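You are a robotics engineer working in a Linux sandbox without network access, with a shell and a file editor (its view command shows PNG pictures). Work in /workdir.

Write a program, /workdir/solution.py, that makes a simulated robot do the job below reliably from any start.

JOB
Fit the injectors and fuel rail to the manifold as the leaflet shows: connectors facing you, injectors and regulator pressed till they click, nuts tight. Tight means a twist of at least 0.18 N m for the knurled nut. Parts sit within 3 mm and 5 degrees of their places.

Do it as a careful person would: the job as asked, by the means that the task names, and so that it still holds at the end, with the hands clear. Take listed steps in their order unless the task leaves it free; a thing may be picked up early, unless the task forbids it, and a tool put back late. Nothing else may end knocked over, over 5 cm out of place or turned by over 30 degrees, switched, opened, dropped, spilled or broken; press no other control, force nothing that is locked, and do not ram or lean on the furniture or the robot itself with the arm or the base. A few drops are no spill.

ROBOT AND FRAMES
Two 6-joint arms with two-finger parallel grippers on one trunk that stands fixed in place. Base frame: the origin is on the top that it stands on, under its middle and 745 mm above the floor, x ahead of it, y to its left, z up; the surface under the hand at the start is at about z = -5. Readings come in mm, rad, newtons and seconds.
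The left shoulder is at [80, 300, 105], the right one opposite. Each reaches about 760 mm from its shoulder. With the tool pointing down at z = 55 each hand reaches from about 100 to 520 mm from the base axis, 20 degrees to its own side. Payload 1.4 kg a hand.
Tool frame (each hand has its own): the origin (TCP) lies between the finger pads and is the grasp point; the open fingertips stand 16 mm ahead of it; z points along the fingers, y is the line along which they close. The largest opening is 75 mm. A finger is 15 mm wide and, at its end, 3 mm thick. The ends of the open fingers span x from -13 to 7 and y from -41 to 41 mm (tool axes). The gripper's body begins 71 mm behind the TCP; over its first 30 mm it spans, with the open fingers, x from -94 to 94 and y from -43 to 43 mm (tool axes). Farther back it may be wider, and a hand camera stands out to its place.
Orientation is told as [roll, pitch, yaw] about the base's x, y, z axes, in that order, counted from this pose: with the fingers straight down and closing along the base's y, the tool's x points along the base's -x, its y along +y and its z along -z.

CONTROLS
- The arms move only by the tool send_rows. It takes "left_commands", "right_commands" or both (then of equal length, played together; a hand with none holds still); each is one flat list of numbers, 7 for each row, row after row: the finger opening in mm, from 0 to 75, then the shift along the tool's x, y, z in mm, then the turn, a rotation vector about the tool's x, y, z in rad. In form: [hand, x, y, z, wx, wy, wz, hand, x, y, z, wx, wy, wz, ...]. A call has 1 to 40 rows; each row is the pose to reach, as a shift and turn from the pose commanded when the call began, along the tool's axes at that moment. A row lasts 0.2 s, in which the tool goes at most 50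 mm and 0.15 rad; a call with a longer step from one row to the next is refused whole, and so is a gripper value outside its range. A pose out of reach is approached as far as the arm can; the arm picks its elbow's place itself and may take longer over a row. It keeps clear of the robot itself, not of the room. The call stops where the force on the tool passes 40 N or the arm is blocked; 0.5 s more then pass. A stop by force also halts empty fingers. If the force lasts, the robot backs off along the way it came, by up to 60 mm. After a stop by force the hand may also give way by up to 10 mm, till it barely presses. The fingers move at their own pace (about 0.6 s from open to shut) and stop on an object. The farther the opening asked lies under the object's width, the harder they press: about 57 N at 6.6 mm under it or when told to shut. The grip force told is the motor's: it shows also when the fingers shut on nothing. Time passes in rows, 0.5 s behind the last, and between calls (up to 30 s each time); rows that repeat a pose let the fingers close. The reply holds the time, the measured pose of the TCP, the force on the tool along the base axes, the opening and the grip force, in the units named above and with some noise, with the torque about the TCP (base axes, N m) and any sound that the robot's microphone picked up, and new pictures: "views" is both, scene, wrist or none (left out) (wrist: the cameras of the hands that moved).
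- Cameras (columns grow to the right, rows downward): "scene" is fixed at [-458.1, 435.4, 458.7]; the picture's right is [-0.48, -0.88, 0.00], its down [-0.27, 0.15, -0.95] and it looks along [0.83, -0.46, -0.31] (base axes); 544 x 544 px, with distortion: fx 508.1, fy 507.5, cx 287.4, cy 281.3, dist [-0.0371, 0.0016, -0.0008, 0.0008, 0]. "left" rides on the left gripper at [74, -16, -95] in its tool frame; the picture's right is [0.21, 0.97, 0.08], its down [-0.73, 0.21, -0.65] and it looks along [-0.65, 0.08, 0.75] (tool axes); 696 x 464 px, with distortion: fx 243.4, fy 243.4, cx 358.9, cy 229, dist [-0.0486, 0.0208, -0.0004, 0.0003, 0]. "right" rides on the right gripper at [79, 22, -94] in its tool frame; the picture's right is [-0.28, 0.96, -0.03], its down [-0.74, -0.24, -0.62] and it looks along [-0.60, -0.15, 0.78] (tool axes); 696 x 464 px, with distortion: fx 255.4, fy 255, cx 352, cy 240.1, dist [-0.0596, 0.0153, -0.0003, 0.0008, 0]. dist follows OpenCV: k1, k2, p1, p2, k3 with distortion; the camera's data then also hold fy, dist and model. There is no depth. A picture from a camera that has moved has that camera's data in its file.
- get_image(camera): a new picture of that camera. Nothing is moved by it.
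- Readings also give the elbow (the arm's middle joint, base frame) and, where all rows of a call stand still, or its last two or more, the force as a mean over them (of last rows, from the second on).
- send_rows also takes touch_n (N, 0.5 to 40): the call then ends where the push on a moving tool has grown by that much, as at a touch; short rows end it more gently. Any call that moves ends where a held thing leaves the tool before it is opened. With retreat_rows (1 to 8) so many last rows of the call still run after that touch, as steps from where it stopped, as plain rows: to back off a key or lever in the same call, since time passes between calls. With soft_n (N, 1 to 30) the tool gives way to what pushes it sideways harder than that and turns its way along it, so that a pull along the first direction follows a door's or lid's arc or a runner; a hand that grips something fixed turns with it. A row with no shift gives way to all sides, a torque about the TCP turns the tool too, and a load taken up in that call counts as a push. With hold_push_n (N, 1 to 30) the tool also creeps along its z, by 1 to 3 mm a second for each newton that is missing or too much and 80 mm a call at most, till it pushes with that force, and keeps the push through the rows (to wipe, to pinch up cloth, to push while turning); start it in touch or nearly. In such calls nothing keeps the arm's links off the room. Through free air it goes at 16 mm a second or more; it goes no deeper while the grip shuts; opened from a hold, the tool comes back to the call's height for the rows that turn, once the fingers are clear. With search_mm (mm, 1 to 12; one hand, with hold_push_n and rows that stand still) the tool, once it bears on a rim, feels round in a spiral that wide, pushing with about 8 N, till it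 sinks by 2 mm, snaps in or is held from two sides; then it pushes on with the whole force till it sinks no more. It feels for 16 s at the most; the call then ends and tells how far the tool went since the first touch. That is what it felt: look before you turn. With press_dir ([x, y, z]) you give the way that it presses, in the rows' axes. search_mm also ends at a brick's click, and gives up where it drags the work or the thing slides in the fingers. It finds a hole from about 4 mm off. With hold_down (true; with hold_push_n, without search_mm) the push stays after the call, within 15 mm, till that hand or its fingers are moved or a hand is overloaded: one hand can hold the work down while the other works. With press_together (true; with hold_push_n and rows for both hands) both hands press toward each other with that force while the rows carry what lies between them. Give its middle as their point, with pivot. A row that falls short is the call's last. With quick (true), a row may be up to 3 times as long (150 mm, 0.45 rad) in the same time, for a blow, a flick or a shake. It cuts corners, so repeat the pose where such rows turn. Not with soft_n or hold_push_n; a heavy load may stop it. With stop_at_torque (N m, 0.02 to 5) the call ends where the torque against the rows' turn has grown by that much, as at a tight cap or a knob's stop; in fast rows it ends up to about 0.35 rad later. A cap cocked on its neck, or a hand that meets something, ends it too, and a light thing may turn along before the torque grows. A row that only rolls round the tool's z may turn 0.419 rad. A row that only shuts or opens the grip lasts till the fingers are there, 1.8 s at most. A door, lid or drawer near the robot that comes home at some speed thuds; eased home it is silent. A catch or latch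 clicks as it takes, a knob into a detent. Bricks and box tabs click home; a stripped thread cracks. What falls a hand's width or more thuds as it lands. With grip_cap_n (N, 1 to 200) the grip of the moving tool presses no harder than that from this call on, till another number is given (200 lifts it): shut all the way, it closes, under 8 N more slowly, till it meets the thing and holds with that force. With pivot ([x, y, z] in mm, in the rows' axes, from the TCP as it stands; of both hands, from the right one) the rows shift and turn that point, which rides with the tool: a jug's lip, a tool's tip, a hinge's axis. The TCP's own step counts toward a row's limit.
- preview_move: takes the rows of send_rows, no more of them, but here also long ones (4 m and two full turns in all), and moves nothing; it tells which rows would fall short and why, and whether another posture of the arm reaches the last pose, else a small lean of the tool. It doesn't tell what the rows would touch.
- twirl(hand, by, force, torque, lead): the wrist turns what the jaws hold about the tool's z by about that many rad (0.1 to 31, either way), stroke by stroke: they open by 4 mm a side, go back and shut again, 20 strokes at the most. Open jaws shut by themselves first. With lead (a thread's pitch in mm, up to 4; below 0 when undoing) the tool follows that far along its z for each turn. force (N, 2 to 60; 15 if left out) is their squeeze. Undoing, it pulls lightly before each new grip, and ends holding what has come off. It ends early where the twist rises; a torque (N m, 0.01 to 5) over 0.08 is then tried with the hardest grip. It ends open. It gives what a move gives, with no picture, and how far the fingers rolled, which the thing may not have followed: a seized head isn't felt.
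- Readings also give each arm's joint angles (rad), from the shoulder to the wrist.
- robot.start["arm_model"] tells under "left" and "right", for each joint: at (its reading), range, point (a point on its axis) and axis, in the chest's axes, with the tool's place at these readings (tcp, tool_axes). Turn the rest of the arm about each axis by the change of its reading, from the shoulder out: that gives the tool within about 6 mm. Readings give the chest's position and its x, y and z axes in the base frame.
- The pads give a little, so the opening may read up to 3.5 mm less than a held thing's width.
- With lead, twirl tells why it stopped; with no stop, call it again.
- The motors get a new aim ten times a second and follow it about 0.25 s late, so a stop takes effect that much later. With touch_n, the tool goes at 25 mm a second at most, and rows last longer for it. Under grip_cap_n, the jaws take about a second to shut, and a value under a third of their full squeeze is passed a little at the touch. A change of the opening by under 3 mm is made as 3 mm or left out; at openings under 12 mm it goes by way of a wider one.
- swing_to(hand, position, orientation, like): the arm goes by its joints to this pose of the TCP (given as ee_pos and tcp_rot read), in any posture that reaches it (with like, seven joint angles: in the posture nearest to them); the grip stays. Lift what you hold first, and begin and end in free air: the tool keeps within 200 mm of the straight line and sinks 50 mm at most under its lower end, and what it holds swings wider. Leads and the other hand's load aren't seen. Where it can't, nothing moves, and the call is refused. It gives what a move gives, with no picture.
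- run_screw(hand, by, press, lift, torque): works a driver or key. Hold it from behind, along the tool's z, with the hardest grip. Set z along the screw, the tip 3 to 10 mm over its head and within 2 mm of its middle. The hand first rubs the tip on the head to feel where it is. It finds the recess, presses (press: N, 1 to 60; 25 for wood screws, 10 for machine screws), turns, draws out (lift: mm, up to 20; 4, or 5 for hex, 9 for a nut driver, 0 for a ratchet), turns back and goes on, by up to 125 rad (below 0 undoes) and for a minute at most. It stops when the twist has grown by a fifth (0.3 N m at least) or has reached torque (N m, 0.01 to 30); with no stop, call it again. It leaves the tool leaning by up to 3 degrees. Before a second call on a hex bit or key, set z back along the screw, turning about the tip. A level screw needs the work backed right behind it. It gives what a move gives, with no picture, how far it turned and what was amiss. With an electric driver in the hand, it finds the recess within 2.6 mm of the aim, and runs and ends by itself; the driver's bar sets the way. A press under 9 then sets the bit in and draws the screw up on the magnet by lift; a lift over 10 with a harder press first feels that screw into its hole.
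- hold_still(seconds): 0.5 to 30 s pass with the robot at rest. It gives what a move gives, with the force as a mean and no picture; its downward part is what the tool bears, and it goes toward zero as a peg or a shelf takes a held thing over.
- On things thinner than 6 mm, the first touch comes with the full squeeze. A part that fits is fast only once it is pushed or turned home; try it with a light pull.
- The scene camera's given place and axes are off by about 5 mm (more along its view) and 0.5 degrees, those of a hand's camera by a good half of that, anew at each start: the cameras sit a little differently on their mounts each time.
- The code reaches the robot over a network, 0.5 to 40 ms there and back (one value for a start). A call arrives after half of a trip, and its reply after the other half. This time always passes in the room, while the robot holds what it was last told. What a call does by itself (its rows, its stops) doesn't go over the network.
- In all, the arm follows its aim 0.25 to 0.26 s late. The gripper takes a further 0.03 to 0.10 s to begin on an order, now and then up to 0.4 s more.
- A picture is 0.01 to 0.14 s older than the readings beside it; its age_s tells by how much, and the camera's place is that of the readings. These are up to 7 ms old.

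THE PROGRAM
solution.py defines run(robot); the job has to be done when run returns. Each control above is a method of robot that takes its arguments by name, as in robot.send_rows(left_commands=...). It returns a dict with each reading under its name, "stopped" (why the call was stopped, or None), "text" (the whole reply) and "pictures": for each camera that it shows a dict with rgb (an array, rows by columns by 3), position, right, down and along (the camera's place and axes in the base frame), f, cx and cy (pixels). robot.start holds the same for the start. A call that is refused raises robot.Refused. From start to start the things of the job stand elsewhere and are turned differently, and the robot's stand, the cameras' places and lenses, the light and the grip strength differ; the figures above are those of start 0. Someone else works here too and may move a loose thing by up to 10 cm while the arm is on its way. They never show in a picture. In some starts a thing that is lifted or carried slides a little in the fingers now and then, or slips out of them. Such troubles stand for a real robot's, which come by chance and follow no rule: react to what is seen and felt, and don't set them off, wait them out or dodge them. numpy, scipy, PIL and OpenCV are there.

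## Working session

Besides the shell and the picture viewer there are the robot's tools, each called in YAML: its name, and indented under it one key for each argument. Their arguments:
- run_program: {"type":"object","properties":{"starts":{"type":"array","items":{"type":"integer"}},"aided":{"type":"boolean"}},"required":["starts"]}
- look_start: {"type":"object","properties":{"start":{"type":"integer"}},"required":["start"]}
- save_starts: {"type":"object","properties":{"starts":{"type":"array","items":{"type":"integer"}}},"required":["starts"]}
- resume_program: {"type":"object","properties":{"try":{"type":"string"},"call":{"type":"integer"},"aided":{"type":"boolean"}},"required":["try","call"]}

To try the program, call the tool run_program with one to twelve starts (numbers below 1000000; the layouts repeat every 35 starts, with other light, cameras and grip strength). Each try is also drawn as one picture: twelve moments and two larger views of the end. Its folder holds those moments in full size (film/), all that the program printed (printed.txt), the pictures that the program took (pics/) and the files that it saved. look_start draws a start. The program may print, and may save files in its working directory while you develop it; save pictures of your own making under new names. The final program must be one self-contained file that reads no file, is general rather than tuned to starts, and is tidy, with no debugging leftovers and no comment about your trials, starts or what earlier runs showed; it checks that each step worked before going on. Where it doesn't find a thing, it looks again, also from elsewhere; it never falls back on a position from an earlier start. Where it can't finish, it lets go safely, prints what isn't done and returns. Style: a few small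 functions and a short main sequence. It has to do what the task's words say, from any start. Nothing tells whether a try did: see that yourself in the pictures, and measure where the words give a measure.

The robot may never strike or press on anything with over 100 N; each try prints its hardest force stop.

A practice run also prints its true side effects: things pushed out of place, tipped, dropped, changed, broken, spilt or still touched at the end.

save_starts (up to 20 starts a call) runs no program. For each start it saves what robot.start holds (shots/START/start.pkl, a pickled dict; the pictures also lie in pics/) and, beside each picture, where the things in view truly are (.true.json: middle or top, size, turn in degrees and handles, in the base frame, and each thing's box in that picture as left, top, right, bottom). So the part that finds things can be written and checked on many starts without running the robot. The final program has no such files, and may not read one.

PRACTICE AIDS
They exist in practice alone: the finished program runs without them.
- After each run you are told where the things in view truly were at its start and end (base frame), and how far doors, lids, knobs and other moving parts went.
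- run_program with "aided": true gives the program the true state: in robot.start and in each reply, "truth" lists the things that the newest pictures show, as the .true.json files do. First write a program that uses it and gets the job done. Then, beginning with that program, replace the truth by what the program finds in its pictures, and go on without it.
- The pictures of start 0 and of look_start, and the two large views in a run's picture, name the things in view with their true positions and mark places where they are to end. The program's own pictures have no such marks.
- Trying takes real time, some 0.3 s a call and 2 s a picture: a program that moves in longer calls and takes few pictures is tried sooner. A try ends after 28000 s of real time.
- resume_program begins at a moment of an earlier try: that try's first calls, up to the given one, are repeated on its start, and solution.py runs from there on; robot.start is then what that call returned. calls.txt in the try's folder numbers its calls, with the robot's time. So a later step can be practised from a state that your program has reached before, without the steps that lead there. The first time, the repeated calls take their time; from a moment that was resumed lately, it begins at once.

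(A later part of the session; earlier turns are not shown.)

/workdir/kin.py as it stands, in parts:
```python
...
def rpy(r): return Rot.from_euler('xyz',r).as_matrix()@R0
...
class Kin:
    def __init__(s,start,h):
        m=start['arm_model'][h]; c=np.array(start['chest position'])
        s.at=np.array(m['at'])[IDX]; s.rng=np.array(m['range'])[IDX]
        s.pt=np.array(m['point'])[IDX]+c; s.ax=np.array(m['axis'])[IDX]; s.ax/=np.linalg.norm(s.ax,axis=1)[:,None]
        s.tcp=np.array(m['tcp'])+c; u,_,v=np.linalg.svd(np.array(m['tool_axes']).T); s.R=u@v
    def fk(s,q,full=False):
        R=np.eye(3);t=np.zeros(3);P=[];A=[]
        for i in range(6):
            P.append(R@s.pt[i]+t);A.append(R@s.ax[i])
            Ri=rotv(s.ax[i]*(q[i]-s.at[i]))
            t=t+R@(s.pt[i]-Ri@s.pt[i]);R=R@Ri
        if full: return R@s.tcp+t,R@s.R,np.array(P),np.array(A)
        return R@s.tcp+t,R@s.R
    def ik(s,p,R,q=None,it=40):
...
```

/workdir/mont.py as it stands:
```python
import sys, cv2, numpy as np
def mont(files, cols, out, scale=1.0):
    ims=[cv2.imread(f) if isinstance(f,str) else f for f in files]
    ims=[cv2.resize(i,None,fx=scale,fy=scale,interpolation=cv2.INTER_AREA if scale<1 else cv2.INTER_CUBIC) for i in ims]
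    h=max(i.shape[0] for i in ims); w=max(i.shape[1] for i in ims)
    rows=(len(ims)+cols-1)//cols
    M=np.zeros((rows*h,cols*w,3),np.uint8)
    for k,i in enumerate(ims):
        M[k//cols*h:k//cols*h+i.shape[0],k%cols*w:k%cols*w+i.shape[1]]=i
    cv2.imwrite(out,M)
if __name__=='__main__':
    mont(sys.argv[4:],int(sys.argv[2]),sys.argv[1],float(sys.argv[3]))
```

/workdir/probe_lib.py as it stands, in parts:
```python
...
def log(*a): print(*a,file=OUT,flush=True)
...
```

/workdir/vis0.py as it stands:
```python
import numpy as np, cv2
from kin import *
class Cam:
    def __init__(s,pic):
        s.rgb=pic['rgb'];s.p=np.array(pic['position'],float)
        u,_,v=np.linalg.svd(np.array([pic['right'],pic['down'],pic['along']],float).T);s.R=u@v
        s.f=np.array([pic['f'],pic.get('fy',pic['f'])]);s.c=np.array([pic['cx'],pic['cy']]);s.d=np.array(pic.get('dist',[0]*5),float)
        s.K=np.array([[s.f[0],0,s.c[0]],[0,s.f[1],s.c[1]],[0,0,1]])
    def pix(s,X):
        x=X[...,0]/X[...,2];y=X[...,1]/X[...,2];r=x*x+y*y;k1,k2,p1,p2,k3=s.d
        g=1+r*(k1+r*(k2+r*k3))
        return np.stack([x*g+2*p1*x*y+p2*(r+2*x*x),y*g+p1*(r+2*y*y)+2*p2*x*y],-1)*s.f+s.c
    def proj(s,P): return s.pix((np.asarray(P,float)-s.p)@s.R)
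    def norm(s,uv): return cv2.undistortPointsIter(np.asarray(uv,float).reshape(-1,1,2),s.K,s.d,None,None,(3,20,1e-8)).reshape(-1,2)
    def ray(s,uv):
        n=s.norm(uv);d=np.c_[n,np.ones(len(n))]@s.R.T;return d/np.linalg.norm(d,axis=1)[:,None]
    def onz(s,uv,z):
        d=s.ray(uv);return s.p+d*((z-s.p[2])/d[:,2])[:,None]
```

run_program:
  starts: [1]

```text
start 1: the program ran to its end; ended at 112 s after 127 calls; force stops 0; side effects: none; picture: runs/007_start1/film.png
truly, at the start (base frame, mm): injector seal middle [407.0, 311.0, 1.0], turned -155.0 degrees; injector seal middle [186.0, 238.0, 1.0], turned 130.0 degrees; injector seal middle [111.0, -56.0, 1.0], turned -12.0 degrees; injector seal middle [251.0, 224.0, 1.0], turned 132.0 degrees; fuel rail middle [248.0, -72.0, 20.0], turned -80.0 degrees; rail spacer middle [495.0, -430.0, 30.0], turned -70.0 degrees; rail spacer middle [517.0, -23.0, 30.0], turned 126.0 degrees; orange injector middle [144.0, 318.0, 5.0], turned 10.0 degrees; orange injector middle [107.0, 166.0, 5.0], turned 137.0 degrees; orange injector middle [223.0, 158.0, 5.0], turned 106.0 degrees; orange injector middle [311.0, -59.0, 9.0], turned 177.0 degrees; knurled nut middle [462.0, -227.0, 3.0], turned 24.0 degrees; pressure regulator middle [304.0, -335.0, 16.0], turned 32.0 degrees; injector stand middle [372.0, 261.0, 10.0], turned -43.0 degrees; regulator stand middle [384.0, -275.0, 6.0], turned -67.0 degrees; leaflet middle [632.0, 56.0, 127.0], turned -81.0 degrees
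truly, at the end (base frame, mm): injector seal middle [407.0, 311.0, 1.0], turned -155.0 degrees; injector seal middle [186.0, 238.0, 1.0], turned 130.0 degrees; injector seal middle [111.0, -56.0, 1.0], turned -12.0 degrees; injector seal middle [251.0, 224.0, 1.0], turned 132.0 degrees; fuel rail middle [248.0, -72.0, 20.0], turned -80.0 degrees; rail spacer middle [497.0, -429.0, 30.0], turned -70.0 degrees; rail spacer middle [517.0, -23.0, 30.0], turned 126.0 degrees; orange injector middle [144.0, 318.0, 5.0], turned 10.0 degrees; orange injector middle [107.0, 166.0, 5.0], turned 137.0 degrees; orange injector middle [223.0, 158.0, 5.0], turned 106.0 degrees; orange injector middle [311.0, -59.0, 9.0], turned 177.0 degrees; knurled nut middle [180.0, -106.0, 3.0], turned -116.0 degrees; knurled nut middle [462.0, -227.0, 3.0], turned 24.0 degrees; pressure regulator middle [304.0, -335.0, 16.0], turned 32.0 degrees; injector stand middle [372.0, 261.0, 10.0], turned -43.0 degrees; regulator stand middle [384.0, -275.0, 6.0], turned -67.0 degrees
```

```bash
cd /workdir; d=$(ls -d runs/* | tail -1); echo $d; grep -E '!!|ref' $d/out.txt | cut -c1-200; python3 - $d <<'E'
from vis0 import *
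from mont import mont
import sys
np.set_printoptions(suppress=True,linewidth=200,precision=1)
st,LOG=pickle.load(open(sys.argv[1]+'/log.pkl','rb'));k=Kin(st,'right')
for l in LOG:
    if l['tag'] in('fr','h0','h1','h2','press'):
        s=l['state'];p=np.array(s['right_ee_pos']);R=rpy(s['right_tcp_rot']);q=k.ik(p,R)[0];qc=k.ik(l['cp'],l['cR'])[0]
        pp,RR,P,A=k.fk(q,True);t=np.cross(A,pp-P)@np.array(s['right_ft_force'])/1000+A@np.array(s['right_torque'])
        print(l['tag'],'%.0f'%(qc[0]*1000 if l['tag']!='press' else l['cp'][2]),(qc-q)*1000,np.round(t*100).astype(int),*([p,s['right_ft_force']] if l['tag']=='press' else []))
mont([l['pic']['rgb'][::-1,::-1,::-1].copy() for l in LOG if l['tag']=='grip'][:12:2],2,'v/a.png')
E
```

```text
runs/007_start1
fr -66 [  4.5 -12.1  11.6   2.3   4.    4.3] [  7   4 -22 -26  -3   0]
fr -36 [  3.7 -14.8  14.    2.2   5.6   4.8] [ -1   3 -31 -33   1   0]
fr -31 [  6.4 -11.    6.5   7.7  11.7   6.7] [ 13 -17 -38 -21  -6  -2]
fr -26 [ 5.4 -7.2  4.8  8.6  7.8  4. ] [-5  2  7  2  4 -5]
fr -36 [-4.   1.8 -5.2 -2.2 -4.1 -5.5] [ 5 10 18  6 -3  1]
fr -46 [ -6.5  10.8 -14.7  -0.7  -4.3  -5.4] [-18   5  39  36   9   2]
fr -56 [ -3.3   9.6 -14.1  -5.1  -4.6  -5.5] [-12  10  35  27   7  -1]
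fr -61 [ -5.3   4.1  -7.2  -9.4 -10.7  -7.6] [ 16  27  72  49 -10   7]
fr -66 [ -6.3   7.3 -10.8  -7.4  -6.6  -5.9] [-22  24  64  41  13  -6]
fr -96 [ -7.8  10.  -13.1  -8.1  -9.7  -5.3] [-14   6  47  39  10   1]
fr -126 [ -9.4   9.5  -8.5 -11.8 -12.1  -9.1] [-13  50  69  30   3   6]
fr -131 [ -7.3   8.   -5.2 -12.7  -7.7  -9.4] [ 34  17  21   7 -15   6]
fr -136 [ -6.9   4.9  -3.6 -11.   -6.6  -7.7] [ 13  13 -21 -30  -6   3]
fr -116 [  4.6 -12.8  12.8   2.7   3.    5.6] [-5 14 17  2  3 -3]
fr -106 [  3.1 -14.9  12.9   4.6   4.2   2.1] [-26  17 -39 -50  13  -4]
fr -96 [  6.2 -13.8  11.7   6.4   7.3   5.8] [-24 -21 -48 -30   9  -8]
fr -91 [  4.5 -13.    9.7   4.9   9.6   4.6] [-12 -31 -43 -16   6  -5]
fr -86 [ 4.  -8.5  6.2  7.3 10.4  6.3] [-27 -25 -41 -17  12  -6]
h0 -66 [ 2.8 12.9  6.6 10.1  5.2  2.2] [ -1 -62 -54  -4   3  -3]
h1 -66 [ 2.2 13.3  5.3 11.   5.1  1.6] [-12  -8 -14  -9   3  -1]
h2 -66 [ 2.2 13.3  5.3 11.   5.1  1.6] [-24 -39 -58 -26  14  -6]
press 20 [ -7.8   8.3   7.   -2.  -10.   -6.9] [ 32  28  29   8 -16   8] [ 402.8 -399.4   24.6] [0.1, 1.0, -0.8]
press 10 [ -8.1  11.5   7.8  -8.8 -10.9  -6.8] [ -30 -177  -95   16   13    0] [ 401.9 -399.2   15.5] [-2.1, -0.2, 5.8]
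press 5 [ -7.1  19.7  19.  -28.8  -8.6  -5.8] [ -10 -168  -97   13    3   -1] [ 401.9 -399.2   15.3] [-1.6, 0.1, 5.6]
press 0 [ -4.   28.7  27.5 -45.7  -3.6  -6.8] [   6 -328 -169   39  -10    5] [ 401.8 -399.4   14.8] [-3.6, 1.2, 11.0]
press -4 [ -3.   39.5  29.  -53.6  -0.9  -6.4] [ -28 -411 -256   13    6    0] [ 401.7 -399.3   14.4] [-3.3, 0.1, 13.4]
press -8 [ -3.6  47.2  36.  -68.2  -1.1  -6.9] [ -46 -432 -223   52   15   -1] [ 401.7 -399.1   14.1] [-5.2, 0.1, 14.6]
press -12 [ -3.3  57.4  39.2 -78.7  -0.4  -5.2] [ -59 -569 -334   34   16    2] [ 401.6 -399.1   13.8] [-5.4, -0.1, 18.8]
press -16 [ -2.5  65.8  44.2 -90.6   2.   -5.6] [ -47 -631 -352   48    9    6] [ 401.7 -399.    13.3] [-6.5, 0.6, 20.9]
press -20 [ -2.8  80.   42.  -95.3   2.3  -5.8] [ -57 -628 -323   73   15    2] [ 401.6 -398.8   13.1] [-7.6, 0.5, 21.3]
press -12 [ -1.4  63.9  28.  -65.3   2.1  -6.3] [ -46 -537 -290   52    9    3] [ 401.4 -399.3   13.6] [-6.0, 0.4, 18.1]
press -4 [ -1.7  49.1  14.6 -37.    1.9  -6.6] [ -18 -377 -196   42   -2    3] [ 401.5 -399.2   14.5] [-4.4, 0.7, 12.7]
press 10 [ -1.7  24.9 -12.7  14.4   1.9  -6.6] [ 18 -43   6  27 -15   9] [ 401.5 -399.2   15.6] [-1.3, 1.0, 1.7]
press 40 [ -1.2 -11.9 -20.8  12.8   3.5  -5.3] [10 39 28  2 -5  4] [ 395.9 -397.4   30.8] [0.3, 0.3, -1.2]
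press 20 [-2.3 10.9  9.5 -3.8 -8.3 -4.8] [ 22 -33 -22   1 -15   0] [ 402.3 -401.4   25.3] [0.3, 0.5, 0.9]
press 10 [-4.7 10.6  5.8 -1.3 -9.1 -5.3] [-10 -40 -41 -14   2  -1] [ 402.1 -400.5   14.3] [0.5, -0.4, 0.9]
press 5 [-2.2 16.6 12.5  1.4 -1.  -4.1] [  -9 -111  -84  -20  -10    0] [ 405.5 -401.6   12.8] [0.4, -0.2, 2.5]
press 0 [-2.  22.8 18.  10.5 10.6 -3. ] [ -12 -209 -158  -39  -24   -1] [ 410.4 -401.9   11. ] [0.8, -0.3, 4.7]
press -4 [-0.7 26.9 22.3  9.  24.3  2.5] [ -37 -316 -216  -38  -29   -7] [ 412.6 -401.2    9.9] [0.1, -0.8, 7.3]
press -8 [ 1.3 33.6 25.3  6.5 30.5  7.5] [ -21 -321 -206  -25  -36   -6] [ 413.9 -401.7    9.1] [-0.2, -0.3, 7.6]
press -12 [ 0.9 39.6 28.1 10.6 37.2  6.1] [ -27 -311 -221  -55  -30  -16] [ 416.8 -401.6    7.9] [0.3, -0.7, 6.8]
press -16 [ 0.4 45.9 30.8 11.8 42.1  7.8] [ -48 -453 -339  -67  -49   -8] [ 419.  -401.6    6.8] [1.6, -1.6, 10.7]
press -20 [ 0.2 49.5 38.8 -0.8 46.1  8.5] [ -71 -517 -346  -28  -46   -7] [ 419.5 -401.1    6.3] [0.3, -2.0, 13.0]
press -12 [ 0.8 39.  24.8 21.5 47.5  9.5] [ -28 -355 -261  -46  -38   -8] [ 418.8 -400.8    7.1] [1.2, -1.1, 8.5]
press -4 [ 0.3 28.4 10.2 45.1 46.7  9. ] [  17 -289 -219  -45  -49   -3] [ 418.3 -400.5    7.6] [1.6, 0.1, 6.8]
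press 10 [  0.1  13.1 -11.5  22.7  22.6   6.4] [ -24 -141  -63    8  -14   -1] [ 404.2 -398.2   12. ] [-1.4, 0.0, 3.4]
press 40 [  0.   -8.5 -21.1  12.5  11.4   5.1] [ 3 27 12 -9  0 -4] [ 397.3 -397.    33. ] [0.1, 0.0, -0.9]
```

View /workdir/v/a.png

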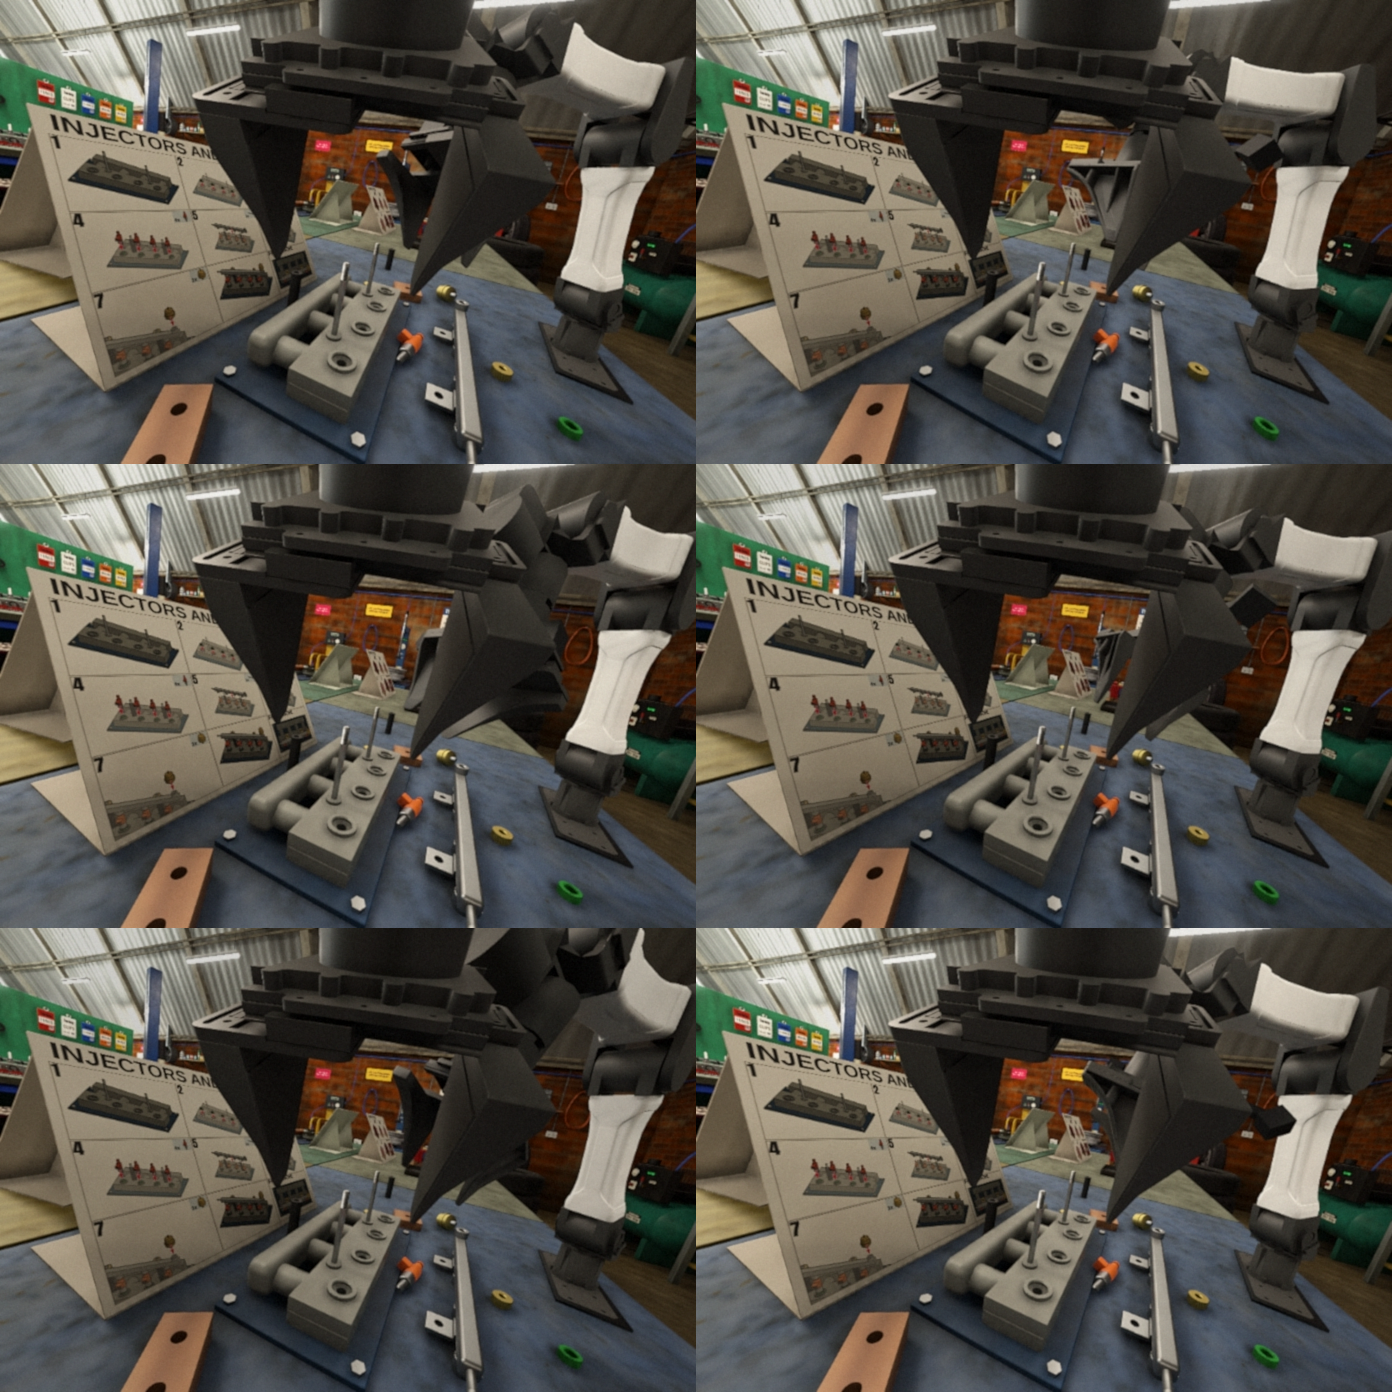

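```bash
cd /workdir
mkdir -p src; cat > src/a_geom.py <<'E'
"""Fits seals, spacers, injectors, fuel rail, nuts and regulator to the manifold.

Lengths are in mm, angles in rad, and poses are 4 x 4 matrices in the base frame.
"""
import itertools

import cv2
import numpy as np
from scipy.optimize import least_squares
from scipy.spatial import ConvexHull
from scipy.spatial.transform import Rotation

# ---------------------------------------------------------------- geometry

X, Y, Z = np.eye(3)
DOWN = np.diag([-1.0, 1.0, -1.0])


def norm(v):
    return np.linalg.norm(v, axis=-1)


def unit(v):
    return np.asarray(v, float) / np.maximum(norm(v), 1e-9)[..., None]


def spin(vector):
    """Rotation matrices from rotation vectors."""
    vector = np.asarray(vector, float)
    return Rotation.from_rotvec(vector.reshape(-1, 3)).as_matrix().reshape(vector.shape + (3,))


def about(axis, angle):
    return spin(np.asarray(angle, float)[..., None] * axis)


def rotvec(matrix):
    return Rotation.from_matrix(matrix.reshape(-1, 3, 3)).as_rotvec().reshape(matrix.shape[:-1])


def pose(place=(0, 0, 0), axes=np.eye(3)):
    place = np.asarray(place, float)
    result = np.zeros(np.broadcast_shapes(place.shape[:-1], axes.shape[:-2]) + (4, 4))
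    result[..., :3, :3], result[..., :3, 3], result[..., 3, 3] = axes, place, 1
    return result


def inverse(t):
    axes = np.swapaxes(t[..., :3, :3], -1, -2)
    return pose(-(axes @ t[..., :3, 3:])[..., 0], axes)


def apply(t, points):
    """Points (n x 3) carried by one pose or by each of many."""
    return np.asarray(points, float) @ np.swapaxes(t[..., :3, :3], -1, -2) + t[..., None, :3, 3]


def nudge(t, twist):
    """A pose shifted by twist[:3] and turned about its own origin by twist[3:], both in base axes."""
    twist = np.asarray(twist, float)
    return pose(t[..., :3, 3] + twist[..., :3], spin(twist[..., 3:]) @ t[..., :3, :3])


def shifted(t, shift):
    return pose(t[..., :3, 3] + shift, t[..., :3, :3])


def twist_between(a, b):
    return np.concatenate([b[..., :3, 3] - a[..., :3, 3],
                           rotvec(b[..., :3, :3] @ np.swapaxes(a[..., :3, :3], -1, -2))], -1)
E
cat > src/b_kin.py <<'E'


# ---------------------------------------------------------------- kinematics

JOINTS = [0, 1, 3, 4, 5, 6]


class Chain:
    """One arm: a turret, three parallel joints, a side tilt and a roll."""

    def __init__(self, start, name):
        model = start["arm_model"][name]
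        at, point, axis = (np.array(model[key], float)[JOINTS] for key in ("at", "point", "axis"))
        point += start["chest position"]
        self.side, self.limits = np.sign(axis[0, 2]), np.array(model["range"])[JOINTS]
        self.base = np.r_[point[0, :2], point[1, 2]]
        self.shoulder, self.upper, self.fore = norm(point[1] - self.base), *norm(np.diff(point[1:4], axis=0))
        fore = point[3] - point[2]
        self.bend = np.arctan2(norm(fore[:2]), fore[2]) - at[1] - at[2]
        self.wrist, self.tool = (point[4] - point[3]) @ np.cross(axis[3], axis[4]) * self.side, np.zeros(3)
        self.wrist = abs(self.wrist)
        self.tool = apply(inverse(self.forward(at)), [np.add(model["tcp"], start["chest position"])])[0]

    def links(self, q):
        """The tool's pose, and a point on each joint's axis with that axis."""
        q1, q2, q3, q4, q5, q6 = np.moveaxis(np.asarray(q, float), -1, 0)
        turret = about(Z, self.side * q1)
        pitched = turret @ about(Y, q2 + q3 + q4 - np.pi)
        axes = pitched @ about(X, self.side * (np.pi / 2 - q5)) @ about(Z, -self.side * q6) @ DOWN
        shoulder = self.base + self.shoulder * turret[..., 0]
        elbow = shoulder + self.upper * (turret @ about(Y, q2))[..., 2]
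        wrist = elbow + self.fore * (turret @ about(Y, q2 + q3 + self.bend))[..., 2]
        centre = wrist - self.wrist * pitched[..., 2]
        points = np.stack([self.base + 0 * elbow, shoulder, elbow, wrist, centre, centre], -2)
        turns = np.stack([self.side * turret[..., 2], *[turret[..., 1]] * 3,
                          -self.side * pitched[..., 0], self.side * axes[..., 2]], -2)
        return pose(centre + axes @ self.tool, axes), points, turns

    def forward(self, q):
        return self.links(q)[0]

    def backward(self, t):
        """Joint angles for tool poses; NaN where they are too far."""
        centre = t[..., :3, 3] - t[..., :3, :3] @ self.tool - self.base
        heading = np.arctan2(centre[..., 1], centre[..., 0])
        m = about(Z, -heading) @ t[..., :3, :3] @ DOWN
        pitch, tilt = np.arctan2(m[..., 0, 2], m[..., 2, 2]), -np.arcsin(np.clip(m[..., 1, 2], -1, 1))
        out = norm(centre[..., :2]) - self.shoulder + self.wrist * np.sin(pitch)
        up = centre[..., 2] + self.wrist * np.cos(pitch)
        cosine = (out ** 2 + up ** 2 - self.upper ** 2 - self.fore ** 2) / (2 * self.upper * self.fore)
        elbow = np.arccos(np.where(abs(cosine) < 1, cosine, np.nan))
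        q2 = np.arctan2(out, up) - np.arctan2(self.fore * np.sin(elbow), self.upper + self.fore * np.cos(elbow))
        q3 = elbow - self.bend
        return np.stack([self.side * heading, q2, q3, pitch + np.pi - q2 - q3, np.pi / 2 - self.side * tilt,
                         -self.side * np.arctan2(m[..., 1, 0], m[..., 1, 1])], -1)

    def jacobian(self, q, point):
        """How a point that rides on the tool moves (rows 0 to 2) and turns (3 to 5) with each joint."""
        _, points, turns = self.links(q)
        return np.swapaxes(np.concatenate([np.cross(turns, point[..., None, :] - points), turns], -1), -1, -2)

    def margin(self, q):
        """Distance to the nearest joint limit."""
        return np.nan_to_num(np.minimum(q - self.limits[:, 0], self.limits[:, 1] - q).min(-1), nan=-1)
E
cat > dev.py <<'E'
import glob,pickle,sys,json,time,os
for _f in sorted(glob.glob('/workdir/src/*.py')): exec(compile(open(_f).read(),_f,'exec'))
from mont import mont
np.set_printoptions(suppress=True,linewidth=200,precision=2)
E
python3 - <<'E'
from dev import *
import kin
st,LOG=pickle.load(open('runs/006_start1/log.pkl','rb'))
for h in('left','right'):
    c=Chain(st,h);print(c.base,c.shoulder,c.upper,c.fore,c.bend,c.wrist,c.tool)
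    E=[]
    for l in LOG:
        if l['hand']==h:
            q=np.array(l['state'][h+'_joint angles'])[JOINTS];T=pose(l['state'][h+'_ee_pos'],kin.rpy(l['state'][h+'_tcp_rot']))
            E.append(np.r_[twist_between(c.forward(q),T)*[1,1,1,1e3,1e3,1e3],(c.backward(T)-q)*1e3,abs(c.backward(c.forward(q))-q).max()*1e6])
    print(np.mean(E,0),'\n',np.std(E,0))
    J=c.jacobian(q,c.forward(q)[:3,3]);print(abs(J-np.array([twist_between(c.forward(q),c.forward(q+d*1e-6))/1e-6 for d in np.eye(6)]).T).max())
for s in (0,2,3,4,5): 
    c=Chain(pickle.load(open(f'shots/{s}/start.pkl','rb')),'right');print(c.base,c.shoulder,c.upper,c.fore,c.bend,c.wrist,c.tool)
st,LOG=pickle.load(open('runs/007_start1/log.pkl','rb'))
O=[l for l in LOG if l['tag']=='own']
mont([cv2.convertScaleAbs(l['pic']['rgb'][::-1,::-1,::-1],alpha=1.7) for l in (O[0],O[1],O[14],O[15])],2,'v/a.png')
E
```

```text
[ 59.9 300.  105. ] 20.000999975001257 264.06508667372145 252.245138704396 -0.24011568462595712 74.03616984 [ 44.01  -0.06 166.31]
[ 0.05 -0.   -0.09  0.08  0.14  0.06 -0.12  0.23  0.1  -0.19 -0.09 -0.05  0.  ] 
 [0.21 0.26 0.26 1.18 0.96 1.14 0.68 1.04 1.2  1.11 1.11 0.99 0.  ]
0.00014858117197036336
[  59.9 -300.   105. ] 20.000999975001257 264.0417012519045 252.1889965878765 -0.24003710443218385 73.98475337799997 [ 44.02   0.01 166.24]
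[ 0.2   0.06 -0.03  0.06 -0.21 -0.   -0.11  0.63 -0.66 -0.16  0.03 -0.12  0.  ] 
 [0.21 0.21 0.2  0.65 0.88 0.92 0.63 1.05 1.49 1.09 0.75 0.86 0.  ]
0.00014176146368072295
[  59.9 -299.9  105. ] 20.000999975001257 264.03388040173934 252.23064841529467 -0.24027270490882224 73.980798666 [ 43.97  -0.02 166.33]
[  60.  -299.9  105.2] 20.024235316236172 263.99380674553714 252.27447354022956 -0.24045387898701898 74.03571895400002 [ 44.11  -0.05 166.28]
[  59.9 -300.   105. ] 20.000999975001257 263.99833332807236 252.2877920153886 -0.240006263902808 73.98581575799999 [ 44.1   -0.04 166.27]
[  60.  -299.9  104.9] 20.00099997500125 264.0839449871953 252.17162806311103 -0.2399469868439792 74.04731874799997 [ 43.95  -0.04 166.26]
[  60.  -299.9  105. ] 20.00099997500125 264.0413035871471 252.19597538422374 -0.24025267609028766 74.062941761 [ 43.93  -0.02 166.22]
```

View /workdir/v/a.png

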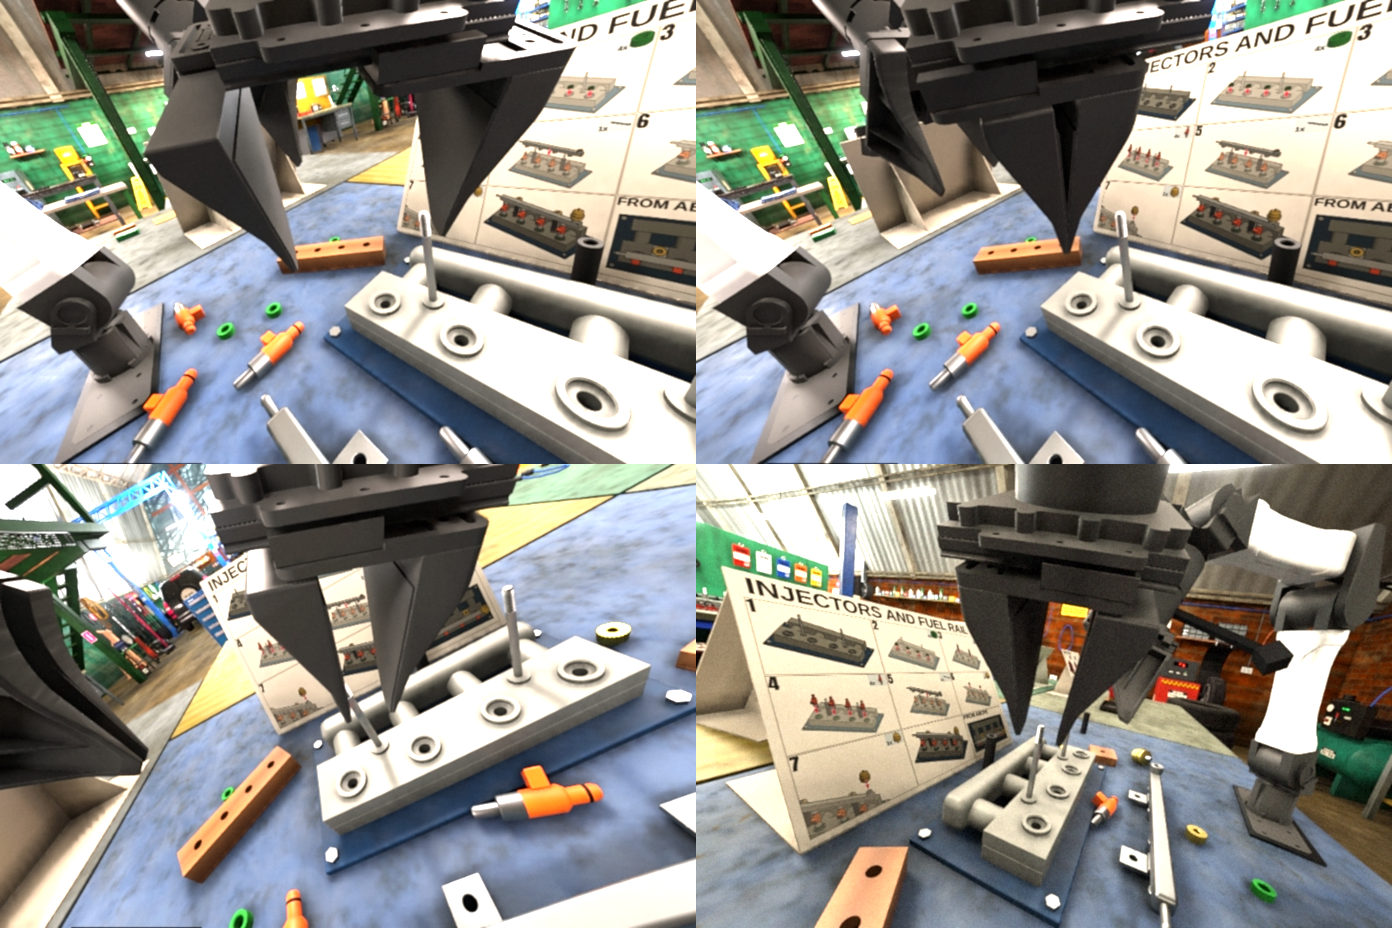

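```bash
cd /workdir; python3 - <<'E'
import re
s=open('src/b_kin.py').read()
a=s.index('JOINTS =');b=s.index('    def links')
s=s[:a]+'''JOINTS = [0, 1, 3, 4, 5, 6]
SHOULDER, UPPER_ARM, FOREARM, FOREARM_BEND, WRIST = 20.0, 264.0, 252.24, -0.2402, 74.0
WRIST_TO_TCP = np.array([44.0, 0.0, 166.27])


class Chain:
    """One arm: a turret, three parallel joints, a side tilt and a roll."""

    def __init__(self, start, name):
        model = start["arm_model"][name]
        self.side, self.limits = np.sign(model["axis"][0][2]), np.array(model["range"])[JOINTS]
        self.base = np.round(np.add(model["point"][0][:2] + [0], start["chest position"]))

'''+s[b:]
for x,y in(('self.shoulder','SHOULDER'),('self.upper','UPPER_ARM'),('self.fore','FOREARM'),('self.bend','FOREARM_BEND'),('self.wrist','WRIST'),('self.tool','WRIST_TO_TCP')): s=s.replace(x,y)
open('src/b_kin.py','w').write(s)
E
cat > design.py <<'E'
from dev import *
from vis0 import Cam
import kin
st=pickle.load(open('shots/0/start.pkl','rb'));c=Chain(st,'right');cam=Cam(st['pictures']['right'])
T0=pose(st['right_ee_pos'],kin.rpy(st['right_tcp_rot']));M=inverse(T0)@pose(cam.p,cam.R)
G=np.array([[x,y,10] for x in range(80,651,30) for y in range(-560,541,30)],float)
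G=G[(np.minimum(norm(G[:,:2]-[60,300]),norm(G[:,:2]-[60,-300]))>80)&(np.minimum(norm(G[:,:2]-[60,300]),norm(G[:,:2]-[60,-300]))<610)]
H=np.array([[0,0,16],[94,22,-95],[94,-22,-80],[-94,0,-71],[-44,50,-71],[-44,-50,-71]])
def score(q,G):
    T=c.forward(q);C=T@M;L=apply(inverse(C),G);u=L[...,0]/L[...,2]*250;v=L[...,1]/L[...,2]*250
    ok=(L[...,2]>0)&(abs(u)<320)&(abs(v)<210)&~((v>-25)&(abs(u)<30+v*.7))&(v<140)
    d=G-C[...,None,:3,3];r=norm(d);el=-d[...,2]/r
    P=apply(T,H);good=(P[...,2].min(-1)>168)&(P[...,0].max(-1)<500)&(abs(P[...,1]).max(-1)<470)&(P[...,1].max(-1)<60)&(c.margin(q)>.08)&(norm(P[...,:2]).min(-1)>140)
    return ok*np.minimum(1,(330/r)**2)*np.clip((el-.45)/.3,0,1),good
rng=np.random.default_rng(1)
Q=rng.uniform([-.7,-.8,.5,.3,.7,-1.9],[1.2,.9,2.4,1.45,2.45,1.9],(60000,6));S,g=zip(*[score(q,G) for q in np.split(Q,30)]);g=np.concatenate(g);Q=Q[g];S=np.concatenate(S)[g]
S=S+score(Q,G*[1,-1,1])[0];print(len(Q))
sel=[];N=14
for it in range(N*4):
    if len(sel)==N: sel.pop(0)
    t=S[sel].sum(0);sel.append(int(np.argmax((-np.exp(-.8*(t+S))).sum(1)-.8*sum(np.exp(-(norm(Q-Q[i])/.8)**2) for i in sel))))
q=Q[sel];t=S[sel].sum(0);print(np.percentile(t,[0,2,10,50,90]),G[np.argsort(t)[:6]])
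import random
best=list(range(N));q0=np.array([0,.43,1.3,1.4,1.57,0]);L=lambda o:abs(np.diff(np.r_[[q0],q[o]],axis=0)*[2,2,2,1,1,.7]).max(1).sum()
for _ in range(20000):
    i,j=sorted(random.sample(range(N+1),2));o=best[:i]+best[i:j][::-1]+best[j:]
    if L(o)<L(best):best=o
q=np.round(q[best],2);print(q.tolist());print(c.forward(q)[:,:3,3])
for a,b in zip(np.r_[[q0],q],q):
    P=apply(c.forward(np.linspace(a,b,20)),H);print(int(P[...,2].min()),int(P[...,0].max()),int(P[...,1].min()),int(P[...,1].max()),end=' | ')
E
python3 design.py
```

```text
21469
[2.23 3.61 4.32 6.05 7.24] [[  80. -560.   10.]
 [  80.  220.   10.]
 [  80. -380.   10.]
 [  80. -530.   10.]
 [  80.  520.   10.]
 [ 590. -560.   10.]]
[[0.47, 0.35, 1.47, 1.37, 0.8, 1.17], [0.51, 0.39, 1.25, 1.04, 0.85, 1.77], [-0.25, 0.26, 1.25, 1.44, 0.95, 1.83], [-0.39, 0.37, 1.46, 1.34, 0.78, 1.4], [0.35, -0.5, 2.17, 0.92, 0.99, 1.89], [-0.7, -0.8, 2.31, 1.16, 0.9, 1.89], [-0.65, -0.28, 1.99, 1.17, 0.81, 1.45], [-0.63, -0.18, 1.73, 1.4, 1.37, 0.28], [-0.16, -0.65, 2.24, 1.4, 2.4, -0.56], [0.14, -0.16, 1.99, 1.35, 2.25, -1.85], [0.18, 0.2, 1.61, 1.43, 2.28, -1.39], [-0.03, 0.33, 1.34, 1.27, 1.98, -1.81], [0.66, -0.42, 2.12, 1.36, 2.36, -1.53], [0.92, 0.16, 1.73, 1.43, 2.4, -1.53]]
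[[ 295.39  -17.9   186.7 ]
 [ 385.65   45.02  243.36]
 [ 455.8  -265.54  255.93]
 [ 445.47 -297.68  186.51]
 [ 255.85  -94.21  217.47]
 [ 273.72 -302.09  211.17]
 [ 335.9  -325.99  224.06]
 [ 263.98 -392.94  191.56]
 [ 131.75 -451.76  197.69]
 [ 312.33 -403.15  183.7 ]
 [ 380.34 -385.15  193.61]
 [ 464.11 -417.55  187.  ]
 [ 289.03 -310.84  214.46]
 [ 353.49 -165.97  194.59]]
108 493 -349 -8 | 175 452 -113 56 | 228 495 -371 56 | 170 479 -410 -229 | 170 470 -410 -78 | 197 303 -383 -78 | 197 344 -427 -251 | 176 344 -469 -272 | 156 309 -469 -309 | 171 365 -464 -292 | 171 426 -416 -267 | 171 495 -467 -267 | 172 495 -467 -212 | 172 381 -331 -74 | 
```

```bash
cd /workdir; cat > p4.py <<'E'
import pickle
SURVEY=[[0.47,0.35,1.47,1.37,0.8,1.17],[0.51,0.39,1.25,1.04,0.85,1.77],[-0.25,0.26,1.25,1.44,0.95,1.83],[-0.39,0.37,1.46,1.34,0.78,1.4],[0.35,-0.5,2.17,0.92,0.99,1.89],[-0.7,-0.8,2.31,1.16,0.9,1.89],[-0.65,-0.28,1.99,1.17,0.81,1.45],[-0.55,-0.18,1.7,1.4,1.37,0.28],[-0.16,-0.65,2.2,1.4,2.4,-0.56],[0.14,-0.16,1.99,1.35,2.25,-1.85],[0.18,0.2,1.61,1.43,2.28,-1.39],[-0.03,0.33,1.34,1.27,1.98,-1.81],[0.66,-0.42,2.12,1.36,2.36,-1.53],[0.92,0.16,1.73,1.43,2.4,-1.53],[0.6,0.1,1.4,1.45,1.57,0.0],[0.1,0.1,1.4,1.45,1.57,0.0]]
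PARK=np.array([-0.3,-0.6,1.9,1.3,1.57,0.0])
LOG=[];OUT=open('out.txt','w')
def log(*a): print(*a,file=OUT,flush=True)
def slim(r): return {k:v for k,v in r.items() if k!='pictures'}
def read_pose(r,h): return pose(r[h+'_ee_pos'],Rotation.from_euler('xyz',r[h+'_tcp_rot']).as_matrix()@DOWN)
class PArm(Chain):
    def __init__(s,robot,h):
        super().__init__(robot.start,h);s.r=robot;s.h=h;s.last=robot.start;s.g=75.;s.aim=s.q
    @property
    def q(s): return s.backward(read_pose(s.last,s.h))
    def swing(s,q):
        t=s.forward(q);s.last=s.r.swing_to(hand=s.h,position=t[:3,3].tolist(),orientation=Rotation.from_matrix(t[:3,:3]@DOWN).as_euler('xyz').tolist());s.aim=np.array(q)
    def go(s,q,g=None,hold=0,step=40,ang=.13,**kw):
        if g is not None:s.g=g
        q=np.array(q,float)
        for n in range(1,200):
            Q=np.linspace(s.aim,q,n+1);T=s.forward(Q);d=twist_between(T[:-1],T[1:])
            if norm(d[:,:3]).max()<step and norm(d[:,3:]).max()<ang:break
        Q=np.r_[Q[1:],Q[-1:].repeat(hold,0)]
        for i in range(0,len(Q),40):
            T=inverse(s.forward(s.aim))@s.forward(Q[i:i+40]);rows=np.c_[np.full(len(T),s.g),T[:,:3,3],rotvec(T[:,:3,:3])]
            s.last=s.r.send_rows(**{s.h+'_commands':rows.ravel().tolist()},**kw);s.aim=Q[i:i+40][-1]
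            x=[l for l in s.last['text'].split('\n') if not l.startswith(('left_','right_','chest','t:','left joints','right joints'))]
            if x or s.last['stopped']: log('!!',s.h,np.round(q,2),x,s.last['stopped'],[k for k in s.last if k not in s.r.start])
    def pic(s,tag=''):
        r=s.r.get_image(camera=s.h)
        LOG.append(dict(hand=s.h,tag=tag,pic=r['pictures'][s.h],state=slim(s.last),truth=r.get('truth'),aim=s.aim.copy()))
def dump(robot): pickle.dump((slim(robot.start),LOG),open('log.pkl','wb'))
def survey(robot):
    arms=[PArm(robot,h) for h in('left','right')]
    for a in arms:
        a.go(a.aim+[0,-.25,0,0,0,0],g=0);a.swing(a.aim);a.go(PARK)
    for a in arms:
        for q in SURVEY: a.go(q,hold=1);a.pic('cal')
        a.go(PARK)
    return arms
E
cat > p4m.py <<'E'
def run(robot):
    survey(robot);dump(robot)
E
cat src/a_geom.py src/b_kin.py p4.py p4m.py > solution.py
```

```text
(no output)
```

run_program:
  starts: [2,7,15,22]
  aided: true

```text
start 2: the program ran to its end; ended at 84 s after 72 calls; force stops 0; side effects: none; picture: runs/008_start2/film.png
truly, at the start (base frame, mm): injector seal middle [456.0, -427.0, 3.0], turned -168.0 degrees; injector seal middle [281.0, 96.0, 3.0], turned 157.0 degrees; injector seal middle [326.0, -190.0, 3.0], turned -46.0 degrees; injector seal middle [260.0, 132.0, 3.0], turned -85.0 degrees; fuel rail middle [190.0, -264.0, 22.0], turned 94.0 degrees; rail spacer middle [297.0, -261.0, 32.0], turned 141.0 degrees; rail spacer middle [450.0, -489.0, 32.0], turned 147.0 degrees; orange injector middle [382.0, -10.0, 14.0], turned 98.0 degrees; orange injector middle [181.0, -7.0, 7.0], turned 63.0 degrees; orange injector middle [444.0, 99.0, 7.0], turned 171.0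 degrees; orange injector middle [465.0, 1.0, 18.0], turned -71.0 degrees; knurled nut middle [437.0, 244.0, 5.0], turned 33.0 degrees; knurled nut middle [196.0, 209.0, 5.0], turned -49.0 degrees; pressure regulator middle [192.0, -506.0, 17.0], turned -53.0 degrees; injector stand middle [369.0, 148.0, 12.0], turned -84.0 degrees; leaflet middle [456.0, 559.0, 127.0], turned -174.0 degrees
truly, at the end (base frame, mm): injector seal middle [456.0, -427.0, 3.0], turned -168.0 degrees; injector seal middle [281.0, 96.0, 3.0], turned 157.0 degrees; injector seal middle [326.0, -190.0, 3.0], turned -46.0 degrees; injector seal middle [260.0, 132.0, 3.0], turned -85.0 degrees; fuel rail middle [190.0, -264.0, 22.0], turned 94.0 degrees; rail spacer middle [297.0, -261.0, 32.0], turned 141.0 degrees; rail spacer middle [450.0, -489.0, 32.0], turned 147.0 degrees; orange injector middle [382.0, -10.0, 14.0], turned 98.0 degrees; orange injector middle [181.0, -7.0, 7.0], turned 63.0 degrees; orange injector middle [444.0, 99.0, 7.0], turned 171.0 degrees; orange injector middle [465.0, 1.0, 18.0], turned -71.0 degrees; knurled nut middle [437.0, 244.0, 5.0], turned 33.0 degrees; knurled nut middle [196.0, 209.0, 5.0], turned -49.0 degrees; pressure regulator middle [192.0, -506.0, 17.0], turned -53.0 degrees; regulator stand middle [338.0, -490.0, 8.0], turned -58.0 degrees; injector stand middle [369.0, 148.0, 12.0], turned -84.0 degrees

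start 7: the program ran to its end; ended at 83 s after 72 calls; force stops 0; side effects: none; picture: runs/008_start7/film.png
truly, at the start (base frame, mm): injector seal middle [241.0, -385.0, 1.0], turned -132.0 degrees; injector seal middle [506.0, -354.0, 1.0], turned 119.0 degrees; injector seal middle [255.0, 269.0, 1.0], turned -153.0 degrees; injector seal middle [257.0, 108.0, 1.0], turned -86.0 degrees; fuel rail middle [263.0, -73.0, 18.0], turned -94.0 degrees; rail spacer middle [570.0, -330.0, 27.0], turned -141.0 degrees; rail spacer middle [239.0, -289.0, 27.0], turned -127.0 degrees; orange injector middle [289.0, 422.0, 5.0], turned -153.0 degrees; orange injector middle [167.0, 360.0, 5.0], turned 120.0 degrees; orange injector middle [425.0, 278.0, 5.0], turned -174.0 degrees; orange injector middle [431.0, -7.0, 45.0], turned -62.0 degrees; knurled nut middle [482.0, 187.0, 3.0], turned 128.0 degrees; knurled nut middle [274.0, 196.0, 3.0], turned 40.0 degrees; pressure regulator middle [404.0, -298.0, 14.0], turned -151.0 degrees; regulator stand middle [360.0, -337.0, 24.0], turned -65.0 degrees; injector stand middle [347.0, 337.0, 9.0], turned -121.0 degrees
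truly, at the end (base frame, mm): injector seal middle [241.0, -385.0, 1.0], turned -132.0 degrees; injector seal middle [506.0, -354.0, 1.0], turned 119.0 degrees; injector seal middle [255.0, 269.0, 1.0], turned -153.0 degrees; injector seal middle [257.0, 108.0, 1.0], turned -86.0 degrees; fuel rail middle [263.0, -73.0, 18.0], turned -94.0 degrees; rail spacer middle [570.0, -330.0, 27.0], turned -141.0 degrees; rail spacer middle [239.0, -289.0, 27.0], turned -127.0 degrees; orange injector middle [289.0, 422.0, 5.0], turned -153.0 degrees; orange injector middle [167.0, 360.0, 5.0], turned 120.0 degrees; orange injector middle [425.0, 278.0, 5.0], turned -174.0 degrees; orange injector middle [431.0, -7.0, 45.0], turned -62.0 degrees; knurled nut middle [482.0, 187.0, 3.0], turned 128.0 degrees; knurled nut middle [274.0, 196.0, 3.0], turned 40.0 degrees; pressure regulator middle [404.0, -298.0, 14.0], turned -151.0 degrees; regulator stand middle [360.0, -337.0, 24.0], turned -65.0 degrees; injector stand middle [347.0, 337.0, 9.0], turned -121.0 degrees

start 15: the program ran to its end; ended at 84 s after 72 calls; force stops 0; side effects: none; picture: runs/008_start15/film.png
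truly, at the start (base frame, mm): injector seal middle [568.0, 258.0, -5.0], turned 83.0 degrees; injector seal middle [326.0, 220.0, -5.0], turned -97.0 degrees; injector seal middle [378.0, -444.0, -5.0], turned -51.0 degrees; fuel rail middle [246.0, -43.0, 13.0], turned -81.0 degrees; rail spacer middle [435.0, -404.0, 23.0], turned 129.0 degrees; rail spacer middle [218.0, -431.0, 23.0], turned -129.0 degrees; orange injector middle [426.0, -86.0, 36.0], turned -63.0 degrees; orange injector middle [548.0, 270.0, 5.0], turned 147.0 degrees; orange injector middle [275.0, 341.0, 0.0], turned 94.0 degrees; orange injector middle [308.0, -17.0, 0.0], turned 171.0 degrees; knurled nut middle [435.0, 310.0, -2.0], turned 112.0 degrees; knurled nut middle [196.0, -236.0, -2.0], turned -70.0 degrees; pressure regulator middle [308.0, -482.0, 9.0], turned 80.0 degrees; regulator stand middle [304.0, -398.0, 0.0], turned -95.0 degrees; injector stand middle [415.0, 120.0, 4.0], turned -92.0 degrees; leaflet middle [498.0, 597.0, 133.0], turned -177.0 degrees
truly, at the end (base frame, mm): injector seal middle [326.0, 220.0, -5.0], turned -97.0 degrees; injector seal middle [378.0, -444.0, -5.0], turned -51.0 degrees; fuel rail middle [246.0, -43.0, 13.0], turned -81.0 degrees; rail spacer middle [435.0, -404.0, 23.0], turned 129.0 degrees; rail spacer middle [218.0, -431.0, 23.0], turned -129.0 degrees; orange injector middle [426.0, -86.0, 36.0], turned -63.0 degrees; orange injector middle [548.0, 270.0, 5.0], turned 147.0 degrees; orange injector middle [275.0, 341.0, 0.0], turned 94.0 degrees; orange injector middle [308.0, -17.0, 0.0], turned 171.0 degrees; knurled nut middle [435.0, 310.0, -2.0], turned 112.0 degrees; knurled nut middle [196.0, -236.0, -2.0],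 turned -70.0 degrees; pressure regulator middle [308.0, -482.0, 9.0], turned 80.0 degrees; regulator stand middle [304.0, -398.0, 0.0], turned -95.0 degrees; injector stand middle [415.0, 120.0, 4.0], turned -92.0 degrees; leaflet middle [498.0, 597.0, 133.0], turned -177.0 degrees

start 22: the program ran to its end; ended at 83 s after 72 calls; force stops 0; side effects: none; picture: runs/008_start22/film.png
truly, at the start (base frame, mm): injector seal middle [393.0, 392.0, -3.0], turned -175.0 degrees; injector seal middle [161.0, 317.0, -3.0], turned -116.0 degrees; injector seal middle [519.0, 134.0, -3.0], turned -43.0 degrees; fuel rail middle [201.0, -75.0, 16.0], turned -95.0 degrees; rail spacer middle [209.0, -253.0, 26.0], turned 83.0 degrees; rail spacer middle [289.0, -414.0, 26.0], turned -128.0 degrees; orange injector middle [465.0, -6.0, 5.0], turned -28.0 degrees; orange injector middle [301.0, -28.0, 44.0], turned 91.0 degrees; orange injector middle [225.0, 228.0, 2.0], turned 85.0 degrees; knurled nut middle [92.0, 89.0, 0.0], turned 59.0 degrees; pressure regulator middle [124.0, -65.0, 12.0], turned -174.0 degrees; injector stand middle [421.0, 205.0, 6.0], turned -90.0 degrees; leaflet middle [585.0, -130.0, 127.0], turned -102.0 degrees; regulator stand middle [169.0, -370.0, 2.0], turned -135.0 degrees; leaflet middle [621.0, 610.0, 127.0], turned 169.0 degrees
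truly, at the end (base frame, mm): injector seal middle [393.0, 392.0, -3.0], turned -175.0 degrees; injector seal middle [161.0, 317.0, -3.0], turned -116.0 degrees; injector seal middle [519.0, 134.0, -3.0], turned -43.0 degrees; fuel rail middle [201.0, -75.0, 16.0], turned -95.0 degrees; rail spacer middle [209.0, -253.0, 26.0], turned 83.0 degrees; rail spacer middle [289.0, -414.0, 26.0], turned -128.0 degrees; orange injector middle [465.0, -6.0, 5.0], turned -28.0 degrees; orange injector middle [301.0, -28.0, 44.0], turned 91.0 degrees; orange injector middle [225.0, 228.0, 2.0], turned 85.0 degrees; knurled nut middle [92.0, 89.0, 0.0], turned 59.0 degrees; pressure regulator middle [124.0, -65.0, 12.0], turned -174.0 degrees; regulator stand middle [169.0, -370.0, 2.0], turned -135.0 degrees; injector stand middle [421.0, 205.0, 6.0], turned -90.0 degrees; leaflet middle [585.0, -130.0, 127.0], turned -102.0 degrees
```

```bash
cd /workdir; for d in $(ls -d runs/* | tail -4); do echo $d; cut -c1-300 $d/out.txt | head -5; done
```

```text
runs/008_start15
runs/008_start2
runs/008_start22
runs/008_start7
```

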